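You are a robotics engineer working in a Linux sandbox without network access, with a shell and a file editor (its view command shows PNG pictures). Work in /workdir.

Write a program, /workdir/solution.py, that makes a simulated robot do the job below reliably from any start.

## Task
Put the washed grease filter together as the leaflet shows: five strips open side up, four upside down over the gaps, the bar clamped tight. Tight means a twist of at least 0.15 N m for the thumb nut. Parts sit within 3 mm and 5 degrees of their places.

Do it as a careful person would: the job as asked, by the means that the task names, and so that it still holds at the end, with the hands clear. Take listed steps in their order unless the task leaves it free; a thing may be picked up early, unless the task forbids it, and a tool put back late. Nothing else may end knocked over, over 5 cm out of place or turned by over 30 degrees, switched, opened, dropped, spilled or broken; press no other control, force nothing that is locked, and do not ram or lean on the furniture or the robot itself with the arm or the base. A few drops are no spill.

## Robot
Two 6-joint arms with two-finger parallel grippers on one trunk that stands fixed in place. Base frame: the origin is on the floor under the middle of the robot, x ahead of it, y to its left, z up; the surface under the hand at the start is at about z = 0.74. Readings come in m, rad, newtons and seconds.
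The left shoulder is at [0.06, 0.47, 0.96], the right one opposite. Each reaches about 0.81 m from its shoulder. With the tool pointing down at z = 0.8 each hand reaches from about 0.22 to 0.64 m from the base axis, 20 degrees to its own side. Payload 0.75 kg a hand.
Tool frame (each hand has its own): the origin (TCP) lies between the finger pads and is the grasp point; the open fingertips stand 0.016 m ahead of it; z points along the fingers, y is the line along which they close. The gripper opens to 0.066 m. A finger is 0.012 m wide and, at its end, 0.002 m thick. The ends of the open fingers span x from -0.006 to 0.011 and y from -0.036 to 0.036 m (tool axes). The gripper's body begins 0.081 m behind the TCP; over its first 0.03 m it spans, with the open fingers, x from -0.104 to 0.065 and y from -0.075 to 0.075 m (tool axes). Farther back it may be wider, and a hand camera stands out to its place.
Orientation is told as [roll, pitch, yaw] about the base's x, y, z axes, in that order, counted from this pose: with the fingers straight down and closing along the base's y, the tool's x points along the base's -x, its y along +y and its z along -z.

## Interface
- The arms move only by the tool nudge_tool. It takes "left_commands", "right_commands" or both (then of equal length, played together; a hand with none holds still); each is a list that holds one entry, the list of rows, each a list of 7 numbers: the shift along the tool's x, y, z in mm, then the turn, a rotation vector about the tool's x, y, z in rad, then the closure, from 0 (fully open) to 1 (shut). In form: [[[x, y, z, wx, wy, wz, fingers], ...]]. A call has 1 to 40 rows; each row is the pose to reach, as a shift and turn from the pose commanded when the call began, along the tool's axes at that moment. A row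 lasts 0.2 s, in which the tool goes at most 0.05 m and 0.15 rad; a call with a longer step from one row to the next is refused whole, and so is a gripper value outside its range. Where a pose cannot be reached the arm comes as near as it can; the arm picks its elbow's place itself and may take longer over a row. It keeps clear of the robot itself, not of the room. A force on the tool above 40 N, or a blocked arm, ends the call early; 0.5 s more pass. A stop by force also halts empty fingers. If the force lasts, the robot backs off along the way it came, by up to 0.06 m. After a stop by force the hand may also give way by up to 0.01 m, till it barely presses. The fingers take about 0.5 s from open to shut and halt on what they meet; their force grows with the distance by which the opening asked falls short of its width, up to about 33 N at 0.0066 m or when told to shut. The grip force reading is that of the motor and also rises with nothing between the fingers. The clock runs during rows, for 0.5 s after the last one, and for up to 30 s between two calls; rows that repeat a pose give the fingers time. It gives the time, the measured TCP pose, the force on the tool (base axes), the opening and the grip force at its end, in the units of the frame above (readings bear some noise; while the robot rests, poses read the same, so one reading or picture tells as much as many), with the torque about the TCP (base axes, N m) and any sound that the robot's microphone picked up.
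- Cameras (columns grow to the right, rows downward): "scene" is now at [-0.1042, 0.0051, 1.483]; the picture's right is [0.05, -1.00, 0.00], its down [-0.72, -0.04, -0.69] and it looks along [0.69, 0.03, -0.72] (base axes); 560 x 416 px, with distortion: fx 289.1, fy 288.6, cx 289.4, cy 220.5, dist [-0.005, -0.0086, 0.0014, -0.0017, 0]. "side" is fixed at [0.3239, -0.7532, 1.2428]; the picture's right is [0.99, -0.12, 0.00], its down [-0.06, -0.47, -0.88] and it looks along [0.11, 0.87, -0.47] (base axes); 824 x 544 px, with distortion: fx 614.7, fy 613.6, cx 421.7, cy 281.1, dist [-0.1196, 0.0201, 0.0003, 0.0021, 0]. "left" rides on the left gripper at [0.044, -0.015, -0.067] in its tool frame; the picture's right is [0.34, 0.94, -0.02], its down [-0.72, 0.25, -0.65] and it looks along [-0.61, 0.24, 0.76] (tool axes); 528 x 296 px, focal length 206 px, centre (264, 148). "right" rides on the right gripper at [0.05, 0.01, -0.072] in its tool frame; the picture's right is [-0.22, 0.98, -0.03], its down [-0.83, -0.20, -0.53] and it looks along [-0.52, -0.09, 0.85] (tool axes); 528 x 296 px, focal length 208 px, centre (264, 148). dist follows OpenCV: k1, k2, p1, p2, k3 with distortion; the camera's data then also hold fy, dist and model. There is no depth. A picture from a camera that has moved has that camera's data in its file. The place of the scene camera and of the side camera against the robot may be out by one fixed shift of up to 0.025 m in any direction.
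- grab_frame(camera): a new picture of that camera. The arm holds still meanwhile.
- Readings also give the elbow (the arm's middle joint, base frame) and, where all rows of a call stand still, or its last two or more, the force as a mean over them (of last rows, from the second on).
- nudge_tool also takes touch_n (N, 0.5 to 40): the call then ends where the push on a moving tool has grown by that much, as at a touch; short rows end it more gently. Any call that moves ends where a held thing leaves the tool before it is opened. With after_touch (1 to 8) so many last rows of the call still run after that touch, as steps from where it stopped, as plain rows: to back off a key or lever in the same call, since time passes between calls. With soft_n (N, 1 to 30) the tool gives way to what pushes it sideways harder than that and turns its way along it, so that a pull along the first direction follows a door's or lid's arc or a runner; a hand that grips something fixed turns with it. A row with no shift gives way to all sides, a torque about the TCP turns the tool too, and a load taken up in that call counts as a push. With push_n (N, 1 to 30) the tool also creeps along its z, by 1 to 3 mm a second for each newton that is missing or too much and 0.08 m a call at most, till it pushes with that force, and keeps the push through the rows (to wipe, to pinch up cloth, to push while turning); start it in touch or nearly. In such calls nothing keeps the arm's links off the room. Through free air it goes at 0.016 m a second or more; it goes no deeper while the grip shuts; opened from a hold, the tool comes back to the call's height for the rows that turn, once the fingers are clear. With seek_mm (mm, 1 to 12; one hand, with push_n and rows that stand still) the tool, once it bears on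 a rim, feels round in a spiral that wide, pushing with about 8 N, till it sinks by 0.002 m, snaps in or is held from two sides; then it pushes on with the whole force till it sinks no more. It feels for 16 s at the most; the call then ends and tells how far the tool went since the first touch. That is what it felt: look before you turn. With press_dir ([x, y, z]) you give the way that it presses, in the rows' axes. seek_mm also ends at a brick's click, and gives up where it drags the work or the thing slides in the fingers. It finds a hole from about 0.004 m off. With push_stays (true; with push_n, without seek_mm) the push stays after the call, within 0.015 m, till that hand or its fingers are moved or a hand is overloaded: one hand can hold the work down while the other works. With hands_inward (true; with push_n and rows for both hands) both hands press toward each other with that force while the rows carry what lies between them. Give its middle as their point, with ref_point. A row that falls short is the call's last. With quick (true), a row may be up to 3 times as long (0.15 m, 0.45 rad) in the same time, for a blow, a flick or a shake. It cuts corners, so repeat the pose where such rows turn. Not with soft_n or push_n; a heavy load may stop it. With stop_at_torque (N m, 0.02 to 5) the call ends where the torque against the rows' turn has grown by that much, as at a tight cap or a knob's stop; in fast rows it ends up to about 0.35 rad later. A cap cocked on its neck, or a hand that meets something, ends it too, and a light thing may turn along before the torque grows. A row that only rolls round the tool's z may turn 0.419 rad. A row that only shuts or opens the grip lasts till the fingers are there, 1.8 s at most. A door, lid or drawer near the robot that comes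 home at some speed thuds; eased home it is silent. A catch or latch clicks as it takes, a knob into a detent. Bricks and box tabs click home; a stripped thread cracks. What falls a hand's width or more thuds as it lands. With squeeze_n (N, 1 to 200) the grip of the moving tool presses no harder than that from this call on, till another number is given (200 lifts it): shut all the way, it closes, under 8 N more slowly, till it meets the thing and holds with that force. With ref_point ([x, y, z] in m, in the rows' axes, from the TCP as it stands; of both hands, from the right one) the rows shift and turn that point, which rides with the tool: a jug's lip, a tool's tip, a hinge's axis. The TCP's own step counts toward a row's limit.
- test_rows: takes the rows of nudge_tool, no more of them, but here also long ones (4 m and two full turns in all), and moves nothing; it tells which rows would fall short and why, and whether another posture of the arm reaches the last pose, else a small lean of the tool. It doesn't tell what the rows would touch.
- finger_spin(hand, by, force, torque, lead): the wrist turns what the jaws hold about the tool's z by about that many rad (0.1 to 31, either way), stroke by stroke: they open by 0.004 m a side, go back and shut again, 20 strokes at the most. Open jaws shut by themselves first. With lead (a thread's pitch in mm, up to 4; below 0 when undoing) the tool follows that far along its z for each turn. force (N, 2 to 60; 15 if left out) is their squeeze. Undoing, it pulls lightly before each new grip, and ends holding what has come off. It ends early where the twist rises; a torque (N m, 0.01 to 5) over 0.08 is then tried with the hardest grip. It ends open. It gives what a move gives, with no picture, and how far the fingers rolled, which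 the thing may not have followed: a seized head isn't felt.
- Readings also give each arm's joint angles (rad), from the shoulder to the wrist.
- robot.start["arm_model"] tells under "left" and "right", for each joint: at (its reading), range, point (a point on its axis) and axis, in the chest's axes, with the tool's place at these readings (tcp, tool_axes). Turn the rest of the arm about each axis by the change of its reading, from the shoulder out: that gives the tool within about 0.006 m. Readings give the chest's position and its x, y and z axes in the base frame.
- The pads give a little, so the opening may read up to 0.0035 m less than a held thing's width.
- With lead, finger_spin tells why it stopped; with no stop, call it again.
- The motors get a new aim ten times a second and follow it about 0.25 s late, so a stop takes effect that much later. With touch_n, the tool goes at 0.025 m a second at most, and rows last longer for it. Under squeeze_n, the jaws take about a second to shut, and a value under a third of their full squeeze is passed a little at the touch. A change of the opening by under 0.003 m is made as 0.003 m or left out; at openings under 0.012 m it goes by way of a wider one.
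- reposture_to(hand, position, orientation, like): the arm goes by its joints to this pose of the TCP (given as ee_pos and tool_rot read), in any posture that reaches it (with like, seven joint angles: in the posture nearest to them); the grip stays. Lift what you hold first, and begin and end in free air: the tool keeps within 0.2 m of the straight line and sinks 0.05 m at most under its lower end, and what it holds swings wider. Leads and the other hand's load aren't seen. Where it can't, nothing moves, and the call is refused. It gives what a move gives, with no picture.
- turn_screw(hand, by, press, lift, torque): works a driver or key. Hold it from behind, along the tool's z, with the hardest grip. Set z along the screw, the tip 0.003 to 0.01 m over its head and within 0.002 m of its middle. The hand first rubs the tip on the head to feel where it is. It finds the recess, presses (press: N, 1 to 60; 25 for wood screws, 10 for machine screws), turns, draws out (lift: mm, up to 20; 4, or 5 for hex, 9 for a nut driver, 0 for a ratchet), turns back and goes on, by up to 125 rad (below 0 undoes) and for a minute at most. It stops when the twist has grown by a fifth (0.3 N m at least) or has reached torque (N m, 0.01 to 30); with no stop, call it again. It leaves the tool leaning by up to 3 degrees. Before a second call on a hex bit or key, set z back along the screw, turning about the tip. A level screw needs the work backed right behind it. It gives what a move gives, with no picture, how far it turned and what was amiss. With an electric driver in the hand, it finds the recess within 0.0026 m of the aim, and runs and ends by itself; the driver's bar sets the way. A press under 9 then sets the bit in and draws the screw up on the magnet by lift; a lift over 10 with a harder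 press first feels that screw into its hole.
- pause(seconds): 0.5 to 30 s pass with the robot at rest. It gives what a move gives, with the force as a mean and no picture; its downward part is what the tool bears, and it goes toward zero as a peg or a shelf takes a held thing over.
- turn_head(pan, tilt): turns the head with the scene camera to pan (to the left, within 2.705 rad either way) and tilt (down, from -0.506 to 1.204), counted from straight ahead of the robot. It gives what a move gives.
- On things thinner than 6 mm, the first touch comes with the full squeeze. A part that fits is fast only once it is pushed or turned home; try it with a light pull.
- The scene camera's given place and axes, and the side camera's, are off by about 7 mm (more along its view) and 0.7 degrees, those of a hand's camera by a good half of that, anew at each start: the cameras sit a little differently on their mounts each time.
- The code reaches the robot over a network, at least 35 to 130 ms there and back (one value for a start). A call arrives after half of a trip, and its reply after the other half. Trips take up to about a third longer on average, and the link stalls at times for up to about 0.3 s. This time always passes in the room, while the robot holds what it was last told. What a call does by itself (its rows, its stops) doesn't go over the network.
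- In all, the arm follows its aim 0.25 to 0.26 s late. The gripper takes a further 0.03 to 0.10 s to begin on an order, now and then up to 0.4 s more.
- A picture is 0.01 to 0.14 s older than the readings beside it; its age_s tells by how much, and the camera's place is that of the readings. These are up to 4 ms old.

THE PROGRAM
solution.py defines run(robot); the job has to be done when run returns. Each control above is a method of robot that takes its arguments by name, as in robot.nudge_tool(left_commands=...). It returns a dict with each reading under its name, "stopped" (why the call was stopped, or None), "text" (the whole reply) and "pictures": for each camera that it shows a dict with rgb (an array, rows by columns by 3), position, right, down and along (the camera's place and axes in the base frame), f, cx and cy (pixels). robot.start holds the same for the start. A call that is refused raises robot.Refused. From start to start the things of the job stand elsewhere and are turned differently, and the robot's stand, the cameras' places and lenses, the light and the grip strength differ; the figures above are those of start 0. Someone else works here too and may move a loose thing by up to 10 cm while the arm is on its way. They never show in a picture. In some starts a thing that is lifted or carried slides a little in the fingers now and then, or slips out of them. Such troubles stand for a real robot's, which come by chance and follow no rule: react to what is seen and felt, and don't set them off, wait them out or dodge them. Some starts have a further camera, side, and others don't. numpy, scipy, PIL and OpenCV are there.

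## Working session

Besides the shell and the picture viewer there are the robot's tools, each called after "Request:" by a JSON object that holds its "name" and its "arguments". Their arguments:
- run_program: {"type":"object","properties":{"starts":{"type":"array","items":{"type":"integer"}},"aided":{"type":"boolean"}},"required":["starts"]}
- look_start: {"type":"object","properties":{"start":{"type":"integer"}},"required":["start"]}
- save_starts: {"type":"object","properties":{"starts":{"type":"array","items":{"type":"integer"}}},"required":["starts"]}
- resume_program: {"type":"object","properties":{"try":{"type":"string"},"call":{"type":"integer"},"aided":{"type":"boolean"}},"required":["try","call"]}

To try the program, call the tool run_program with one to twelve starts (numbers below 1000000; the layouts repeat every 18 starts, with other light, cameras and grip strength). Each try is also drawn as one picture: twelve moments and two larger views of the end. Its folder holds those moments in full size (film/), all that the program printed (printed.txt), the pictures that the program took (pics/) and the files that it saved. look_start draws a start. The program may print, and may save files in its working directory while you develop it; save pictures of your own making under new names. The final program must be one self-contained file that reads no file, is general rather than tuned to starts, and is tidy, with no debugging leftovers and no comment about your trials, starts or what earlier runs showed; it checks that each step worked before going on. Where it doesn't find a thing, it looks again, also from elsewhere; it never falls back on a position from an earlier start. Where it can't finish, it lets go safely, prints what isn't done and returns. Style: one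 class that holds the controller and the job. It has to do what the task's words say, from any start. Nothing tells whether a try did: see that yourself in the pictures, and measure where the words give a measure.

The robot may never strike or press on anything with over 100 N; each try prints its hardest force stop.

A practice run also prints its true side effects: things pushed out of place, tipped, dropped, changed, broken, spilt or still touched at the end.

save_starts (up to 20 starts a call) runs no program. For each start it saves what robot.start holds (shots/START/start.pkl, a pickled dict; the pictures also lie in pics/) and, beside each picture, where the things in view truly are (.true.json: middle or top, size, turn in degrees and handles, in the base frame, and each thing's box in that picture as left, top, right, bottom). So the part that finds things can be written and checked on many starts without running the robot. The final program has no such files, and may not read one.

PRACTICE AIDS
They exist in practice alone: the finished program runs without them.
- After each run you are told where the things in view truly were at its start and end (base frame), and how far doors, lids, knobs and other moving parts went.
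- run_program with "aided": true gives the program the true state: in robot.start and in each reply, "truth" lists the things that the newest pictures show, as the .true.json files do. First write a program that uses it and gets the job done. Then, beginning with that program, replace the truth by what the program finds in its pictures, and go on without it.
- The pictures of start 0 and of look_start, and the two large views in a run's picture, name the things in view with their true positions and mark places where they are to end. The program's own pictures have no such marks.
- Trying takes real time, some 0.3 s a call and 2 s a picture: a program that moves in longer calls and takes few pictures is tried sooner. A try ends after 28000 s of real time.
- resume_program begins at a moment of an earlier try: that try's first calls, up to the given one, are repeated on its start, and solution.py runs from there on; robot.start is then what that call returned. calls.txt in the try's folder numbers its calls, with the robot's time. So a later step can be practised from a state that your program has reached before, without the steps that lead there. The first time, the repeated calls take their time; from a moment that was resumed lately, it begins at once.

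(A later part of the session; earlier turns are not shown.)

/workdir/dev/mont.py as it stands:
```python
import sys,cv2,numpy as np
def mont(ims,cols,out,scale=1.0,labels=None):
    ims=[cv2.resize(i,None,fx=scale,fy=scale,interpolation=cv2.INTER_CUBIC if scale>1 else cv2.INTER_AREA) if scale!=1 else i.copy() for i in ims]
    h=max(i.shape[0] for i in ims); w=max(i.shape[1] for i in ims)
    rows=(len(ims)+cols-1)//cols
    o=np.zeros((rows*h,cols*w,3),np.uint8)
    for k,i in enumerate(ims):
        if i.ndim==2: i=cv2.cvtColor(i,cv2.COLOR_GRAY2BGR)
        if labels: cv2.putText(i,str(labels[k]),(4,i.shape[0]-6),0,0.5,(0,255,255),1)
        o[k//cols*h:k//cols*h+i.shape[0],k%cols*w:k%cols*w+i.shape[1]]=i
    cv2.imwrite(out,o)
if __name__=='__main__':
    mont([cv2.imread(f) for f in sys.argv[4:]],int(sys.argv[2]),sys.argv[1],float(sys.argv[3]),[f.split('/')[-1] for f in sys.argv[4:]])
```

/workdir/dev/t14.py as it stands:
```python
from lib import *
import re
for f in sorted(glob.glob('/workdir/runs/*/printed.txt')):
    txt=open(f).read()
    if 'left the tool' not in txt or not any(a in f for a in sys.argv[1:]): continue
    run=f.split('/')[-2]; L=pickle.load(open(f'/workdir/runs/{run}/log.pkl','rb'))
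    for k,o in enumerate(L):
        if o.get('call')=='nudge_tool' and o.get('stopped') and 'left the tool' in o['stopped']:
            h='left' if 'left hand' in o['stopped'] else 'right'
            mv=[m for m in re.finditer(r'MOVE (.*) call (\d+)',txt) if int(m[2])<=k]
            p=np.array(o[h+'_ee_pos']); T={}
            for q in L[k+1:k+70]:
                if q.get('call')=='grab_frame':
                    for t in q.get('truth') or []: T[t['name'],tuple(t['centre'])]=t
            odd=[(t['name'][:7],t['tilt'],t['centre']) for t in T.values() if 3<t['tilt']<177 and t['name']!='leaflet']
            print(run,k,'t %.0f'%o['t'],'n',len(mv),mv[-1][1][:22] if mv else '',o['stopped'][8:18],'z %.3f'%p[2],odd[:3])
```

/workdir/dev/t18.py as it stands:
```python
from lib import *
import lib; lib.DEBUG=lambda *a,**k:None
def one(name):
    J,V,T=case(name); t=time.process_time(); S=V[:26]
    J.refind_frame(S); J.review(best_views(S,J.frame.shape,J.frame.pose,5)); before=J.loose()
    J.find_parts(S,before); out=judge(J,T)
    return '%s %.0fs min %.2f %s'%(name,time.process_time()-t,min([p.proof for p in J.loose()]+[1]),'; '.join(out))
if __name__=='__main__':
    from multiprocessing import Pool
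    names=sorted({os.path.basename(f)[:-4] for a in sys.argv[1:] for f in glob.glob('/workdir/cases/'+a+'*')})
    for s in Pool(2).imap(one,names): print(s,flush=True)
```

```bash
cd /workdir/dev; export OMP_NUM_THREADS=1; python3 t14.py 019 022 023 2>&1 | cut -c1-130; sleep 420; cat /tmp/b0.txt
```

```text
019_start10 722 t 1265 n 17 upper strip left cost  in row 7 ( z 0.827 []
019_start13 125 t 227 n 1 lower strip left cost  in row 6 ( z 0.814 []
019_start13 729 t 1224 n 17 nut right cost 0.0 lea in row 20  z 0.814 []
019_start13 750 t 1259 n 17 nut right cost 0.0 lea in row 20  z 0.810 []
019_start2 786 t 1324 n 20 bar left cost 1.1 lean in row 4 ( z 0.808 []
019_start5 282 t 472 n 9 lower strip right cost in row 9 ( z 0.818 []
022_start17 186 t 350 n 3 lower strip left cost  in row 14  z 0.822 []
022_start17 563 t 906 n 14 upper strip right cost in row 6 ( z 0.802 []
022_start7 281 t 514 n 7 upper strip left cost  in row 18  z 0.828 []
022_start7 744 t 1195 n 21 upper strip left cost  in row 9 ( z 0.828 []
022_start9 177 t 315 n 3 lower strip left cost  in row 10  z 0.835 []
023_start21 191 t 368 n 3 lower strip left cost  in row 5 ( z 0.808 [('baffle ', 7, [0.519, 0.454, 0.754]), ('thumb n', 26, [0.442
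023_start22 505 t 884 n 14 bar right cost 0.8 lea in row 4 ( z 0.821 []
023_start7 263 t 489 n 6 upper strip right cost in row 9 ( z 0.827 []
multiprocessing.pool.RemoteTraceback: 
"""
Traceback (most recent call last):
  File "/workdir/dev/t18.py", line 5, in one
    J.refind_frame(S); J.review(best_views(S,J.frame.shape,J.frame.pose,5)); before=J.loose()
                       ~~~~~~~~^^^^^^^^^^^^^^^^^^^^^^^^^^^^^^^^^^^^^^^^^^^^
  File "core", line 1855, in review
NameError: name 'TRUE' is not defined. Did you mean: 'True'?
"""

The above exception was the direct cause of the following exception:

Traceback (most recent call last):
  File "/workdir/dev/t18.py", line 11, in <module>
    for s in Pool(2).imap(one,names): print(s,flush=True)
             ~~~~~~~~~~~~^^^^^^^^^^^
NameError: name 'TRUE' is not defined
```

```bash
cd /workdir/dev; export OMP_NUM_THREADS=1; echo "TRUE=ERR=lambda *a:''" >> lib.py; nohup python3 t18.py '*d.' > /tmp/b0.txt 2>&1 & sleep 560; cat /tmp/b0.txt
```

```text
019_10_0722d 25s min 0.74 
019_13_0125d 36s min 0.76 
019_2_0786d 14s min 0.64 
019_5_0282d 35s min 0.83 
022_17_0186d 34s min 0.70 
022_17_0563d 24s min 0.69 
022_7_0281d 41s min 0.72 
022_7_0744d 22s min 0.79 
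022_9_0177d 37s min 0.80 
023_21_0191d 33s min 0.69 ok l 0.81 5/7; ok n 0.69 23/26
023_22_0505d 13s min 0.69 
023_7_0263d 28s min 0.77 
027_0_0444d 15s min 0.74 ok b 0.74 11/11
027_0_0523d 11s min 0.84 ok b 0.85 11/11
027_0_0603d 19s min 0.82 MISS bar 11
027_10_0366d 25s min 0.74 
027_10_0463d 25s min 0.74 
027_10_0542d 38s min 0.74 
027_10_0641d 58s min 0.62 BAD u 0.62 e[-4, 16, 12] 136/0; MISS rip 90
027_10_0802d 56s min 0.65 BAD u 0.65 e[-1, -2, 3] 157/90; MISS rip 90
027_11_0182d 40s min 0.75 
027_11_0343d 67s min 0.62 BAD u 0.62 e[1, 15, 10] 144/0; MISS rip 0
027_12_0330d 44s min 0.70 
027_12_0434d 31s min 0.70 
027_12_0534d 32s min 0.70 
027_12_0612d 51s min 0.70 BAD u 0.70 e[-3, 18, 0] 148/90; MISS rip 90
027_13_0310d 30s min 0.69 BAD u 0.69 e[4, 15, 6] 167/0; MISS rip 0
027_14_0432d 23s min 0.68 
027_14_0516d 24s min 0.68 
027_14_0599d 14s min 0.81 
027_14_0710d 8s min 0.81 
027_14_0788d 8s min 0.81 
027_14_0866d 8s min 0.80 
027_14_0944d 8s min 0.80 
027_14_1021d 8s min 0.81 
027_14_1100d 8s min 0.81 
027_14_1450d 6s min 0.75 
027_17_0313d 28s min 0.71 
027_17_0388d 35s min 0.59 ok u 0.72 180/170
```

```bash
sleep 400; tail -n +40 /tmp/b0.txt | grep -E "ok|BAD|MISS"; wc -l /tmp/b0.txt
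```

```text
027_17_0781d 38s min 0.54 BAD n 0.54 e[345, -398, -4] 42/0
027_17_0962d 17s min 0.52 BAD n 0.52 e[347, -397, -5] 42/0
027_2_0323d 41s min 0.67 ok l 0.83 11/11
027_2_0681d 60s min 0.60 ok u 0.60 163/161; MISS nut 11
027_3_0317d 25s min 0.72 ok n 0.72 23/24
027_3_0432d 34s min 0.71 ok n 0.71 23/24
027_3_0602d 21s min 0.74 ok n 0.74 23/24; ok u 0.74 172/171
027_3_0790d 20s min 0.69 ok n 0.72 23/23
027_3_0869d 47s min 0.66 ok n 0.73 23/23
027_3_0952d 21s min 0.69 ok n 0.73 23/23; ok u 0.69 159/162
027_3_1062d 49s min 0.63 ok n 0.71 23/22; BAD u 0.63 e[0, 6, 10] 166/0; MISS rip 150
027_3_1394d 24s min 0.71 BAD u 0.78 e[-2, -3, 0] 166/150; ok u 0.76 152/152; ok n 0.71 23/21; MISS rip 150
027_3_1703d 8s min 0.72 ok n 0.72 23/20
027_3_1784d 8s min 0.68 BAD n 0.68 e[0, -1, -1] 0/180; MISS nut 180
027_8_0247d 35s min 0.78 ok l 0.85 5/7
027_8_0329d 35s min 0.77 ok l 0.84 5/7
027_8_0781d 13s min 0.52 BAD n 0.52 e[221, 240, -5] 47/33; MISS nut 33
70 /tmp/b0.txt
```

```bash
cd /workdir && cat dev/final.sh && bash dev/final.sh && python3 dev/lint.py; diff solution.py dev/sol_026.py && echo same; wc -l solution.py src/*.py; ls; ls dev; df -h . | tail -1; free -m
```

```text
#!/bin/bash
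cd /workdir
{ for f in src/*.py; do grep -v '#D$' $f; done; printf '\n\ndef run(robot):\n    FilterAssembly(robot).run()\n'; } > solution.py
python3 -m py_compile solution.py && rm -rf __pycache__; wc -l solution.py
2003 solution.py
unused def __init__
nearest_hand unused {'self'}
spot_frame unused {'self'}
bulk unused {'self'}
kw borderMode
kw flags
kw ftol
kw max_nfev
kw push_n
kw seek_mm
kw keepdims
kw reverse
same
  2003 solution.py
   466 src/a_geometry.py
   388 src/b_vision.py
   147 src/c_job.py
   176 src/d_motion.py
   271 src/e_find.py
   209 src/f_plan.py
   243 src/g_handle.py
   128 src/h_nuts.py
  4031 total
cases
dev
pics
runs
shots
solution.py
src
start0
v
an1.py
base0.py
cal0.pkl
cal1.pkl
cal10.pkl
cal13.pkl
cal2.pkl
cal3.pkl
ctx.sh
data.py
e1.py
e2.py
e3.py
e4.py
e5.py
e6.py
ed.py
f1.py
f2.py
f3.py
final.sh
fv.pkl
fv2.pkl
g1.py
g2.py
harness.py
k1.py
kin.py
lib.py
lint.py
mk.sh
mkcases.py
mont.py
sol_026.py
sum.sh
t1.py
t10.py
t11.py
t12.py
t13.py
t14.py
t15.py
t16.py
t17.py
t18.py
t2.py
t3.py
t4.py
t5.py
t6.py
t7.py
t8.py
t9.py
vis0.py
/dev/vda        252G   17G   66G  20% /
               total        used        free      shared  buff/cache   available
Mem:            3984         365        3535          13         342        3619
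Swap:              0           0           0
```

```bash
cd /workdir && cat src/a_geometry.py src/b_vision.py
```

```text
"""Puts a baffle grease filter together: nine strips, the clamp bar and two thumb nuts.

All parts are found by fitting edge models to pictures. The filter's frame and the robot's
own fingers serve as the targets on which the arms and the hand cameras are calibrated.
Poses are 4 x 4 matrices in the base frame, lengths are metres unless said otherwise.
"""
import functools
import itertools
from types import SimpleNamespace as Record

import cv2
import numpy as np
from scipy.optimize import least_squares, linear_sum_assignment
from scipy.spatial.transform import Rotation

HANDS = {"left": 1, "right": -1}
OTHER = {"left": "right", "right": "left"}
JOINTS = [0, 1, 3, 4, 5, 6]
DOWN = np.diag([-1.0, 1.0, -1.0, 1.0])
WRIST = 0.2
REACH = 0.58
FULL_REACH = 0.598
JOINT_MARGINS = np.array([0.12, 0.03, 0.12, 0.12, 0.12, 0.12])
DECK = Record(front=0.178, top=0.88, side=0.66, slope=0.55)
OPEN = 0.066
TIP = np.array([0.0036, 0.0, 0.016])

# Twists on a nut in N m: the job asks for 0.15, and the rest allows for the readings' error.
TWIST = Record(felt=0.08, enough=0.19, aim=0.24)
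# The tries at putting a part in: how far it slips lengthwise, and how wide it is wiggled.
INSERTIONS = ((0.0027, 0.0), (0.0037, 0.001), (0.0017, 0.0015), (0.0047, 0.002), (0.0027, 0.003))
MAX_SETBACKS = 16

# The filter's proportions. Its size is measured, as a factor on these.
PITCH = 0.05
FRAME = Record(x=0.1461, y=0.0912, top=0.0281, inner_x=0.11685, inner_y=0.08645, ledge_y=0.06915,
               ledge=0.00235, block_y=0.07585, block_top=0.0259, stud_x=0.1315, stud_r=0.0026,
               stud_top=0.048, lower=0.0034, upper=0.0117, bar=0.03, thread=0.0405, tight=0.0345)
STRIP = Record(x=0.0852, y=0.0154, z=0.0082, wall=0.0009, width=0.0319)
BAR = Record(x=0.1455, y=0.0115, top=0.003, grip_x=0.036, grip_y=0.0066, grip_top=0.0262,
             hole_r=0.004)
NUT = Record(r=0.0131, hub=0.0046, top=0.017, hole_r=0.0032, lead=0.001, step=0.25, press=0.005)
BOARD = Record(x=0.407, y=0.1535, z=0.0117)

# Camera stations for the left hand; the right one's are their mirror images.
# On the frame: the aim's shift along it, the eye's offset from the aim, the hand's yaw.
CALIBRATION_VIEWS = ((0.03, -0.12, 0.05, 0.32, 0.0), (0.06, -0.02, 0.1, 0.24, 0.5),
                     (0.02, -0.18, 0.02, 0.2, -0.2), (0.05, -0.08, 0.2, 0.24, -1.2),
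                     (0.05, -0.02, 0.06, 0.24, -1.7), (0.04, -0.08, 0.04, 0.27, 1.5),
                     (0.04, -0.02, 0.06, 0.28, 2.6), (0.02, -0.08, 0.0, 0.25, 3.2),
                     (0.04, -0.1, 0.14, 0.26, 0.3))
# On a stud: the eye's offset from it and the hand's yaw.
STUD_VIEWS = ((-0.17, 0.06, 0.15, -0.3), (0.0, 0.17, 0.19, -1.3))
# Over the table: the aim's x and y, how far ahead of it the eye is, the hand's yaw.
SURVEY_VIEWS = ((0.25, 0.1, 0.03, 0.0), (0.42, 0.08, -0.06, 0.0), (0.57, 0.08, -0.14, 0.0),
                (0.25, 0.3, 0.02, -1.4), (0.42, 0.22, 0.0, -1.4), (0.55, 0.32, -0.04, -1.4),
                (0.42, 0.42, 0.0, -1.4), (0.24, 0.42, 0.02, 0.0), (0.38, 0.34, -0.03, 0.0),
                (0.58, 0.44, -0.08, 0.0), (0.23, 0.57, 0.1, 0.0), (0.45, 0.57, -0.04, 0.0),
                (0.66, 0.28, -0.12, 0.0))
WORK_AREA = ((0.1, 0.8), (-0.65, 0.75))

# What the planner counts for things, in units of about one awkward grasp.
COST = Record(pinch=1.0, slant=2.5, mishap=1.5, easy=2.2, relay=2.5, slide=2.5, out_of_reach=8.0)


# ---------------------------------------------------------------- poses

def rigid(rotation, position):
    matrix = np.eye(4)
    matrix[:3, :3], matrix[:3, 3] = rotation, position
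    return matrix


def shift(x=0.0, y=0.0, z=0.0):
    return rigid(np.eye(3), (x, y, z))


def turn(x=0.0, y=0.0, z=0.0):
    return rigid(cv2.Rodrigues(np.array([x, y, z], float))[0], 0.0)


def inverse(pose):
    return rigid(pose[:3, :3].T, -pose[:3, :3].T @ pose[:3, 3])


def from_vector(vector):
    return shift(*vector[:3]) @ turn(*vector[3:])


def to_vector(pose):
    return np.r_[pose[:3, 3], Rotation.from_matrix(pose[:3, :3]).as_rotvec()]


def apply(pose, points):
    return np.asarray(points) @ pose[:3, :3].T + pose[:3, 3]


def adjoint(pose):
    """Carries small shifts and turns from the axes of pose into the axes it is given in."""
    rotation = pose[:3, :3]
    return np.block([[rotation, np.cross(pose[:3, 3], rotation.T).T], [np.zeros((3, 3)), rotation]])


def between(start, end, share):
    return start @ from_vector(share * to_vector(inverse(start) @ end))


def line(start, end, step=0.008):
    count = int(norm((end - start)[:3, 3]) / step) + 1
    return [between(start, end, (k + 1) / count) for k in range(count)]


def heading(pose):
    return np.arctan2(pose[1, 0], pose[0, 0])


def level_at(pose, height):
    return shift(*pose[:2, 3], height) @ turn(z=heading(pose))


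def norm(vectors):
    return np.linalg.norm(vectors, axis=-1)


def unit(vectors):
    return vectors / (norm(vectors)[..., None] + 1e-12)


def spread(across, up, lean, swing, pose=None):
    """The root of a pose's covariance in its own axes, told about its z or else the vertical."""
    root = np.diag([across, across, up, lean, lean, swing])
    return root if pose is None else adjoint(rigid(pose[:3, :3].T, 0.0)) @ root


# ---------------------------------------------------------------- kinematics

def chain_of(start, hand):
    model, chest = start["arm_model"][hand], np.array(start["chest position"])
    axes = Rotation.from_matrix(np.array(model["tool_axes"]).T).as_matrix()
    return Record(at=np.array(model["at"])[JOINTS], limits=np.array(model["range"])[JOINTS],
                  points=np.array(model["point"])[JOINTS] + chest,
                  axes=unit(np.array(model["axis"])[JOINTS]),
                  tool=rigid(axes, np.array(model["tcp"]) + chest))


def forward(chain, angles, with_jacobian=False):
    pose, axes, points = np.eye(4), [], []
    for axis, point, angle in zip(chain.axes, chain.points, angles - chain.at):
        axes.append(pose[:3, :3] @ axis)
        points.append(apply(pose, point))
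        rotation = cv2.Rodrigues(axis * angle)[0]
        pose = pose @ rigid(rotation, point - rotation @ point)
    pose = pose @ chain.tool
    if not with_jacobian:
        return pose
    return pose, np.c_[np.cross(axes, pose[:3, 3] - points), axes].T


def backward(chain, pose, angles):
    """The joint angles near the given ones that bring the tool to pose."""
    for _ in range(40):
        reached, jacobian = forward(chain, angles, True)
        error = np.r_[(pose - reached)[:3, 3], to_vector(pose @ inverse(reached))[3:]]
        if np.abs(error).max() < 1e-6:
            break
        step = np.linalg.solve(jacobian.T @ jacobian + 1e-6 * np.eye(6), jacobian.T @ error)
        angles = angles + step / max(1.0, np.abs(step).max() / 0.5)
    return angles


def parking_pose(hand):
    return shift(0.26, 0.55 * HANDS[hand], 1.05) @ DOWN


def wrist_of(pose):
    return pose[:3, 3] - WRIST * pose[:3, 2]


def stretch(chain, pose):
    return norm(wrist_of(pose) - chain.points[1])


def in_range(chain, angles, margin):
    return ((angles > chain.limits[:, 0] + margin) & (angles < chain.limits[:, 1] - margin)).all()


def body_clearance(points):
    """How far the nearest of some points is ahead of the robot's deck and shoulders."""
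    x, y, z = np.moveaxis(points, -1, 0)
    return np.min(x - DECK.front + DECK.slope * (z - DECK.top).clip(min=0), axis=-1,
                  initial=1.0, where=np.abs(y) < DECK.side)


def give(chain, angles):
    """How far each joint hangs off its aim, and how far friction lets it trail, in rad."""
    load = 0.042 * max(norm((wrist_of(forward(chain, angles)) - chain.points[1])[:2]) - 0.2, 0.07)
    return (np.array([0.0, 0.005 + load, 0.011, 0.0, 0.001, 0.0]),
            np.array([0.004, load, 0.008, 0.003, 0.002, 0.006]))


def posture(chain, pose, reach, margin):
    """Joint angles for pose with the elbow up and the wrist bent down, or None."""
    if not 0.15 < stretch(chain, pose) < reach:
        return None
    way = wrist_of(pose) - chain.points[1]
    angles = np.array([np.arctan2(way[1], way[0]) * chain.axes[0, 2], 0.3, 1.4, 0.0, 1.4, 0.0])
    reached, jacobian = forward(chain, angles, True)
    angles[5] = to_vector(pose @ inverse(reached))[3:] @ jacobian[3:, 5]
    angles = backward(chain, pose, angles)
    angles[5] = (angles[5] + np.pi) % (2 * np.pi) - np.pi
    exact = np.abs(forward(chain, angles) - pose).max() < 1e-4
    usual = abs(angles[3]) < 1.4 and angles[4] > 0.3
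    return angles if exact and usual and in_range(chain, angles, margin) else None


# ---------------------------------------------------------------- shapes

def box(x, y, z):
    return np.sort(np.array([x, y, z], float).T, axis=0)


def corners(solid):
    return np.array(list(itertools.product(*solid.T)))


def box_edges(solid):
    return [(a, b) for a, b in itertools.combinations(corners(solid), 2) if (a != b).sum() == 1]


def ring(x, z, radius, count):
    angles = np.linspace(0, 2 * np.pi, count + 1)
    radius = 2 * radius / (1 + np.cos(np.pi / count))
    points = np.c_[x + radius * np.cos(angles), radius * np.sin(angles), np.full(count + 1, z)]
    return list(zip(points, points[1:]))


def shape_of(edges, solids, size=1.0, rods=(), dark=()):
    """Edges, the boxes that hide them, upright rods (x, radius, foot, top) and black spots."""
    edges = size * np.array(edges, float)
    blocks = [*solids, *(box((x - r, x + r), (-r, r), heights) for x, r, *heights in rods)]
    return Record(edges=edges, solids=size * np.reshape(solids, (-1, 2, 3)),
                  rods=size * np.reshape(rods, (-1, 4)), dark=size * np.reshape(dark, (-1, 3)),
                  blocks=size * np.array(blocks),
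                  bounds=np.array([edges.min((0, 1)) * (1, 1, 0), edges.max((0, 1))]))


def frame_shape(size):
    f, edges, solids, rods = FRAME, [], [], []
    outline = [(-0.00805, f.ledge), (-0.00805, 0.0211), (-0.00585, f.block_top),
               (0.00585, f.block_top), (0.00805, 0.0211), (0.00805, f.ledge)]
    for side in (-1, 1):
        x, y, inner_x, inner_y = side * np.array([f.x, f.y, f.inner_x, f.inner_y])
        solids += [box((inner_x, x), (-y, y), (0, f.top)), box((-x, x), (inner_y, y), (0, f.top)),
                   box((-x, x), (side * f.ledge_y, y), (0, f.ledge))]
        for b, z in ((f.inner_y, f.top), (f.ledge_y, 0)):
            edges.append(((inner_x, -b, z), (inner_x, b, z)))
        for b, z in ((inner_y, f.top), (inner_y, f.ledge), (side * f.ledge_y, f.ledge)):
            edges.append(((-inner_x, b, z), (inner_x, b, z)))
        for a in (-inner_x, inner_x):
            edges += [((a, inner_y, f.ledge), (a, inner_y, f.top)),
                      ((a, inner_y, f.ledge), (a, side * f.ledge_y, f.ledge))]
        for middle in (np.arange(4) - 1.5) * PITCH:
            face = np.array([(middle + a, side * f.block_y, z) for a, z in outline])
            back = np.array([(middle + a, inner_y, z) for a, z in outline])
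            edges += [(ends[k - 1], ends[k]) for ends in (face, back) for k in range(6)]
            edges += [(face[k], back[k]) for k in (0, 2, 3, 5)]
            solids += [box((middle - a, middle + a), (side * f.block_y, y), (0, z))
                       for a, z in outline[3:5]]
        rods.append((side * f.stud_x, f.stud_r, f.top, f.stud_top))
        edges += ring(side * f.stud_x, f.stud_top, f.stud_r, 6)
    edges += box_edges(box((-f.x, f.x), (-f.y, f.y), (0, f.top)))
    return shape_of(edges, solids, size, rods)


def strip_shape(size, roll=0.0):
    """A channel along x, open side up unless rolled over."""
    x, y, z, wall = STRIP.x, STRIP.y, STRIP.z, STRIP.wall
    edges, solids = [], [box((-x, x), (-y, y), (-z, wall - z))]
    for side in (-1, 1):
        solids.append(box((-x, x), (side * y, side * (y - wall)), (-z, z)))
        edges += [((-x, side * b, c), (x, side * b, c))
                  for b, c in ((y, z), (y, -z), (y - wall, wall - z))]
        for b, c in ((y, -z),) if roll else ((y, -z), (y - wall, wall - z)):
            end = [(side * x, *corner) for corner in ((-b, z), (-b, c), (b, c), (b, z))]
            edges += zip(end, end[1:])
    edges, solids = apply(turn(x=roll), edges), np.sort(apply(turn(x=roll), solids), axis=1)
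    foot = (0, 0, edges[..., 2].min())
    edges, solids = edges - foot, solids - foot
    return shape_of(edges[edges[..., 2].min(1) > 0.002] if roll else edges, solids, size)


def bar_shape(size):
    """A flat plate along x with two holes and a black grip."""
    solids = [box((-BAR.x, BAR.x), (-BAR.y, BAR.y), (0, BAR.top)),
              box((-BAR.grip_x, BAR.grip_x), (-BAR.grip_y, BAR.grip_y), (BAR.top, BAR.grip_top))]
    edges = [(a, b) for solid in solids for a, b in box_edges(solid) if a[2] > 0]
    for side in (-1, 1):
        edges += ring(side * FRAME.stud_x, BAR.top, BAR.hole_r, 8)
    return shape_of(edges, solids, size, dark=[(x, 0, 0.02) for x in (-0.025, 0, 0.025)])


def nut_shape(size):
    """A knurled disc that stands on a narrow hub."""
    edges = ring(0, NUT.hub, NUT.r, 20) + ring(0, NUT.top, NUT.r, 20)
    edges += ring(0, NUT.top, NUT.hole_r, 8)
    dark = [(x, y, 0.011) for x in (-0.005, 0.005) for y in (-0.005, 0.005)]
    return shape_of(edges, [], size, [(0, NUT.r, NUT.hub, NUT.top)], dark)


def board_shape(x, y):
    """The board, together with the table under it."""
    solid = box((-x, x), (-y, y), (-0.2, 0))
    return shape_of(box_edges(solid), [solid])


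def finger_hulls(gap):
    """Convex pieces that wrap the fingers, in the tool's axes."""
    wedge = [(x, y, 16) for x in (-1.5, 8.5) for y in (0, 2.3)]
    wedge += [(x, y, -46) for x in (-24, 21.5) for y in (5, 29)]
    profile = ((16, -24), (27, -40), (29, -46), (27, -54), (24, -64), (-30, -64), (-26, -46))
    heel = [(x, y, z) for y in (4, 29) for x, z in profile]
    return [(np.array(piece) / 1000 + (0, gap / 2, 0)) * (1, side, 1)
            for piece in (wedge, heel) for side in (-1, 1)]


def body_hulls():
    """Boxes that wrap the rest of a hand: slide, wrist, bracket and camera."""
    return [corners(box(*sides)) / 1000 for sides in (
        ((-28, 28), (-77, 77), (-105, -62)), ((-40, 32), (-35, 35), (-230, -100)),
        ((-106, -25), (-28, 28), (-135, -81)), ((25, 72), (-32, 32), (-96, -62)))]


def finger_outline(gap):
    """Points on the fingers' silhouette and its directions, with the finger to one same side."""
    points, directions = [], []
    for side in (-1, 1):
        path = np.array([(-21.1, 5.5, -39.9), (-1.2, 0, 16), (8.4, 0, 16), (8.4, 2.2, 16),
                         (14.7, 15.5, -14.9)])
        path = (path / 1000 + (0, gap / 2, 0)) * (1, side, 1)
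        for a, b, count in zip(path, path[1:], (30, 8, 0, 24)):
            points += [a + (b - a) * t for t in np.linspace(0.12, 0.9, count)]
            directions += [side * unit(a - b)] * count
    return np.array(points), np.array(directions)


def lattice(solid, spacing):
    return np.array(list(itertools.product(
        *(np.linspace(a, b, int((b - a) / spacing) + 2) for a, b in solid.T))))
< truncated lines 349-563 >
.../ depth[..., None], axis=1)[:, 0]) * view.focal[0]
    counts = np.clip(np.ceil(length / spacing - 0.25), 0, 150).astype(int)
    index = np.repeat(np.arange(len(edges)), counts)
    t = (np.arange(len(index)) - (np.cumsum(counts) - counts)[index] + 0.5) / counts[index]
    t = t * depth[index, 0] / (t * depth[index, 0] + (1 - t) * depth[index, 1])
    directions = edges[index, 1] - edges[index, 0]
    points = edges[index, 0] + directions * t[:, None]
    seen = apply(to_camera, points)
    keep = (seen[:, 2] > 0.03) & in_sight(view, project(view, seen))
    keep[keep] = ~hidden(points[keep], eye, shape)
    for other in others:
        into = inverse(other.pose) @ pose
        keep[keep] = ~hidden(apply(into, points[keep]), apply(into, eye), other.shape)
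    return points[keep], unit(directions[keep]), index[keep]


def edge_normals(view, pose, points, directions):
    pixels = pixels_of(view, apply(pose, points))
    along = unit(pixels_of(view, apply(pose, points + 1e-4 * directions)) - pixels)
    return pixels, along[:, ::-1] * (-1, 1)


def edge_peaks(view, pixels, normals, reach, rising=False):
    """Where along each normal the colour changes fastest, and how far each such place counts."""
    steps = np.arange(-reach - 1.5, reach + 1.6, 0.5)
    line = pixels[:, None] + steps[:, None] * normals[:, None]
    along = (normals[:, ::-1] * (1, -1))[:, None]
    profile = np.mean([read(view.lab, line + k * along, cv2.INTER_CUBIC)
                       for k in (-1.5, 0, 1.5)], 0)
    slope = (profile[:, 4:] + profile[:, 3:-1] - profile[:, 1:-3] - profile[:, :-4]) / 3
    slope = slope[..., 0].clip(min=0) if rising else norm(slope)
    a, b, c = slope[:, :-2], slope[:, 1:-1], slope[:, 2:]
    peak = np.where((b > a) & (b >= c), b, 0)
    offsets = steps[3:-3] + (peak > 0) * 0.25 * (c - a) / np.maximum(2 * b - a - c, 1e-6)
    share = peak / (peak.max(1, keepdims=True) + 1e-6)
    return offsets, peak ** 2 / (peak ** 2 + 4) * np.sqrt(share)


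def align(views, sampler, pose, expected, root, widths=(2.0, 1.3, 0.9, 0.7), rising=False):
    """Draws a model's edges onto those in the pictures, held back toward the expected pose."""
    stiffness = np.linalg.inv(root @ root.T)
    for width in widths:
        batches = []
        for view in views:
            points, directions = sampler(view, pose)
            if len(points):
                pixels, normals = edge_normals(view, pose, points, directions)
                peaks = edge_peaks(view, pixels, normals, np.ceil(2.5 * width + 1), rising)
                batches.append((view, points, pixels, normals, *peaks))
        if not batches:
            return Record(pose=pose, score=0.0, count=0, information=np.zeros((6, 6)))
        for _ in range(4):
            information, pull, matched = np.zeros((6, 6)), np.zeros(6), []
            for view, points, pixels, normals, offsets, strengths in batches:
                to_camera = inverse(view.pose) @ pose
                seen = apply(to_camera, points)
                misses = offsets - ((project(view, seen) - pixels) * normals).sum(1)[:, None]
                votes = strengths * np.exp(-0.5 * (misses / width) ** 2)
                total = votes.sum(1)
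                weights = total / (total + 0.25)
                slope = normals * view.focal / seen[:, 2:]
                slope = np.c_[slope, -(slope * seen[:, :2]).sum(1) / seen[:, 2]] @ to_camera[:3, :3]
                jacobian = np.c_[slope, np.cross(points, slope)]
                weighted = jacobian.T * weights / (2 * width) ** 2
                information += weighted @ jacobian
                pull += weighted @ ((votes * misses).sum(1) / (total + 1e-9))
                matched.extend(weights)
            pull -= stiffness @ to_vector(inverse(expected) @ pose)
            pose = pose @ from_vector(np.linalg.solve(information + stiffness, pull))
    return Record(pose=pose, score=np.mean(matched), count=len(matched), information=information)


def refine(views, shape, pose, root, others=(), expected=None, **options):
    def sampler(view, at):
        return edge_samples(view, shape, at, others)[:2]
    return align(views, sampler, pose, pose if expected is None else expected, root, **options)


def edge_votes(view, pose, points, directions):
    """How clearly, 0 to 1, the picture has an edge at each of these points along its direction."""
    pixels, normals = edge_normals(view, pose, points, directions)
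    offsets, strengths = edge_peaks(view, pixels, normals, 2)
    votes = (strengths * np.exp(-0.5 * offsets ** 2)).sum(1).clip(max=1)
    agreement = (unit(read(edge_field(view), pixels[None])[0]) * doubled(normals)).sum(1)
    return np.sqrt(votes) * agreement.clip(min=0)


def support(views, shape, pose, others=()):
    """How well the pictures bear out a pose, 0 to 1. A short edge that is missing counts too."""
    totals, counts = np.zeros((2, len(shape.edges) + 2 * len(shape.rods)))
    for view in views:
        points, directions, index = edge_samples(view, shape, pose, others, 4)
        if len(points):
            np.add.at(totals, index, edge_votes(view, pose, points, directions))
            np.add.at(counts, index, 1)
    if counts.sum() < 12:
        return 0.0
    clearness = (totals + 0.5) / (counts + 1)
    proof = np.exp(np.average(np.log(clearness), weights=counts / (counts + 12)))
    if len(shape.dark):
        proof *= min(0.4 + darkness(views, apply(pose, shape.dark)), 1)
    return proof


def hollowness(views, shape, pose):
    """How clearly slanting views show the corners of a strip's floor, as only an open one can."""
    length, width, _ = shape.bounds[1]
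    votes = [0.5]
    for view in best_views(views, shape, pose, 8):
        eye = apply(inverse(pose), view.pose[:3, 3])
        points = np.linspace((-0.8 * length, 0, 0.001), (0.8 * length, 0, 0.001), 20)
        points[:, 1] = -0.94 * width * np.sign(eye[1])
        if 0.3 < abs(eye[1]) / eye[2] < 1.2:
            seen = in_sight(view, pixels_of(view, apply(pose, points)))
            votes.extend(edge_votes(view, pose, points, np.array([1, 0, 0]))[seen])
    return np.mean(votes)


def right_way_up(views, part):
    """A factor on a strip's proof for whether it looks as open or as closed as it should."""
    if "strip" not in part.kind.name:
        return 1.0
    hollow = hollowness(views, part.shape, part.pose)
    return min(0.35 + hollow, 1) if "lower" in part.kind.name else min(1.25 - hollow, 0.9)


def best_views(views, shape, pose, count):
    """The views that show most of a shape, from near and from above."""
    def worth(view):
        way = view.pose[:3, 3] - pose[:3, 3]
        seen = in_sight(view, pixels_of(view, apply(pose, corners(shape.bounds))))
        return (seen.mean() - 0.3) * way[2] / norm(way) ** 2
    return [view for view in sorted(views, key=worth, reverse=True)[:count] if worth(view) > 0]


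def search(views, shape, pose, root, others=(), draws=1500):
    """The best fit within a spread around pose: random trials, narrowed down, then aligned."""
    batches, random = [], np.random.default_rng(0)
    for view in views:
        points, directions, _ = edge_samples(view, shape, pose, others)
        keep = random.permutation(len(points))[:max(60, 300 // len(views))]
        if len(keep) > 5:
            _, normals = edge_normals(view, pose, points[keep], directions[keep])
            batches.append((view, np.float32(points[keep]), np.float32(doubled(normals))))
    trials = random.normal(size=(draws, root.shape[1]))
    for blur, scatter in ((3.0, 0.4), (2.0, 0.2), (1.4, 0.1), (1.0, 0.05), (0.8, 0.0)):
        moves = trials @ root.T
        turns = Rotation.from_rotvec(moves[:, 3:]).as_matrix()
        score, count = np.zeros(len(moves)), 1
        for view, points, wanted in batches:
            to_camera = inverse(view.pose) @ pose
            seen = points @ np.float32(to_camera[:3, :3] @ turns).transpose(0, 2, 1)
            seen += np.float32(apply(to_camera, moves[:, :3]))[:, None]
            field = read(cv2.GaussianBlur(edge_field(view), (0, 0), blur), project(view, seen))
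            agreement = field[..., 0] * wanted[:, 0] + field[..., 1] * wanted[:, 1]
            score += agreement.clip(min=0).sum(1)
            count += len(points)
        trials = trials[np.argsort(0.002 * (trials ** 2).sum(1) - score / count)[:30]]
        if scatter:
            trials = np.repeat(trials, 20, axis=0)
            trials = trials + scatter * random.normal(size=trials.shape)
    fits = [refine(views, shape, pose @ from_vector(root @ trial), root, others, pose)
            for trial in (trials[0], trials[15])]
    return max(fits, key=lambda fit: fit.score)


def best_fit(views, shape, guesses, others, margin):
    """The proof and pose of the best of some searches; later ones must be better by a margin."""
    best = (-1.0, None)
    for guess, root in guesses:
        pose = search(views, shape, guess, root, others).pose
        proof = support(views, shape, pose, others)
        if proof > best[0] + margin:
            best = (proof, pose)
    return best


def fit_fingers(view, gap):
    """The tool's pose as a hand camera shows it, from the fingers' dark silhouette."""
    points, directions = finger_outline(gap)
    _, normals = edge_normals(view, np.eye(4), points, directions)
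    place = np.zeros(3)
    for step, blur in ((0.003, 4.0), (0.0007, 1.5)):
        light = cv2.GaussianBlur(np.minimum(view.lab[..., 0], 40), (0, 0), blur)
        trials = place + step * np.array(list(itertools.product(range(-6, 7), repeat=3)))
        pixels = pixels_of(view, points + trials[:, None])
        contrast = read(light, pixels + blur * normals) - read(light, pixels - blur * normals)
        place = trials[contrast.mean(1).argmax()]
    root = adjoint(view.pose) @ spread(0.005, 0.006, 0.005, 0.005)
    return align([view], lambda *_: (points, directions), shift(*place), np.eye(4), root,
                 (3.0, 2.0, 1.2, 0.7, 0.5), rising=True)


def darkness(views, points):
    """The share of the sightings of these points in which they look black."""
    shades = []
    for view in views:
        pixels = pixels_of(view, points)
        shades.extend(read(view.lab, pixels[None])[0, in_sight(view, pixels), 0])
    return np.mean(np.array(shades) < 45) if shades else 1.0


def plan_view(views, area, height, cell=0.002):
    """The views' edges and colours laid onto a level plane, steep and near views counting most."""
    x, y = np.meshgrid(np.arange(*area[0], cell), np.arange(*area[1], cell))
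    grid = np.float32(np.dstack([x, y, np.full_like(x, height)]))
    field, colour, total = np.zeros(x.shape, complex), np.zeros(grid.shape), np.zeros(x.shape)
    for view in views:
        pixels = pixels_of(view, grid)
        distance = norm(grid - view.pose[:3, 3])
        weight = in_sight(view, pixels) * (view.pose[2, 3] - height) ** 3 / distance ** 4
        edge = read(edge_field(view), pixels)
        normal = np.sqrt(edge[..., 0] + 1j * edge[..., 1])
        along_y, along_x = np.gradient(pixels[..., 0] - 1j * pixels[..., 1])
        normal = (normal * along_x).real + 1j * (normal * along_y).real
        field += weight * norm(edge) * (normal / (np.abs(normal) + 1e-9)) ** 2
        colour += weight[..., None] * read(view.lab, pixels)
        total += weight
    colour = np.float32(colour / (total[..., None] + 1e-9))
    return Record(field=field / (total + 0.1), colour=colour, seen=total > 0.1,
                  corner=np.array([area[0][0], area[1][0]]), cell=cell)


def turned(plan, angle):
    """Lays a plan's x along a heading: a function for its images, and one from pixels to places."""
    rows, columns = plan.field.shape
    rotation = turn(z=angle)[:2, :2]
    size = np.int32(np.abs(rotation.T) @ (columns, rows))
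    matrix = np.c_[rotation, np.array([columns, rows]) / 2 - rotation @ size / 2]

    def warp(image):
        return cv2.warpAffine(np.float32(image), matrix, tuple(size),
                              flags=cv2.INTER_LINEAR | cv2.WARP_INVERSE_MAP)
    return warp, lambda column, row: plan.corner + plan.cell * matrix @ (column, row, 1)


def line_evidence(plan, angle):
    """How much each cell of a plan looks like an edge along this heading."""
    strength = np.abs(plan.field)
    agreement = -(plan.field * np.exp(-2j * angle)).real / (strength + 1e-9)
    return strength * agreement.clip(min=0) ** 3


def best_pair(evidence, unlike, spacing):
    """The strength and the rows of two edges about so far apart, with the sought hue between."""
    rows = np.arange(len(evidence))
    steps = evidence * (np.roll(unlike, 5, 0) - np.roll(unlike, -5, 0))
    steps = np.convolve(steps.sum(1), (1, 2, 1), "same")
    well_spaced = np.abs((rows - rows[:, None]) / spacing - 1) < 0.06
    strength = np.outer(steps.clip(min=0), -steps) * well_spaced
    return strength.max(), *np.unravel_index(strength.argmax(), strength.shape)


def summits(score, count):
    rows, columns = np.nonzero((score >= cv2.dilate(score, np.ones((7, 7)))) & (score > 0.05))
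    best = np.argsort(-score[rows, columns])[:count]
    return zip(score[rows, columns][best], columns[best], rows[best])


def rectangles(plan, half_length, half_width, count, headings=(0, np.pi)):
    """The likeliest level poses, at height nought, of a rectangle's outline in a plan."""
    a, b, found = round(half_length / plan.cell), round(half_width / plan.cell), []
    for angle in np.arange(*headings, 0.004 / half_length):
        warp, place = turned(plan, angle)
        sides = cv2.blur(warp(line_evidence(plan, angle)), (2 * a + 1, 3))
        ends = cv2.blur(warp(line_evidence(plan, angle + np.pi / 2)), (5, 2 * b + 1))
        score = (np.sqrt(np.abs(np.roll(sides, b, 0) * np.roll(sides, -b, 0)))
                 + max(0.25, b / a) * (np.roll(ends, a, 1) + np.roll(ends, -a, 1)))
        found += [(value, shift(*place(column, row)) @ turn(z=angle))
                  for value, column, row in summits(score, count)]
    chosen = []
    for _, pose in sorted(found, key=lambda entry: -entry[0]):
        offsets = [np.abs(inverse(other) @ pose) for other in chosen]
        if all(o[0, 3] > 0.03 or o[1, 3] > 0.008 or o[1, 0] > 0.2 for o in offsets):
            chosen.append(pose)
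        if len(chosen) == count:
            break
    return chosen


def dark_spots(plan, radius, count):
    """The likeliest places of a black disc in a plan."""
    light = np.float32(np.where(plan.seen, plan.colour[..., 0], 30).clip(25, 55) / 30)
    radius /= plan.cell
    size = 2 * int(1.5 * radius) + 1
    around = cv2.morphologyEx(light, cv2.MORPH_CLOSE,
                              cv2.getStructuringElement(cv2.MORPH_ELLIPSE, (size, size)))
    score = cv2.GaussianBlur(around - light, (0, 0), 0.6 * radius)
    return [shift(*(plan.corner + plan.cell * np.array([column, row])))
            for _, column, row in summits(score, count)]
```

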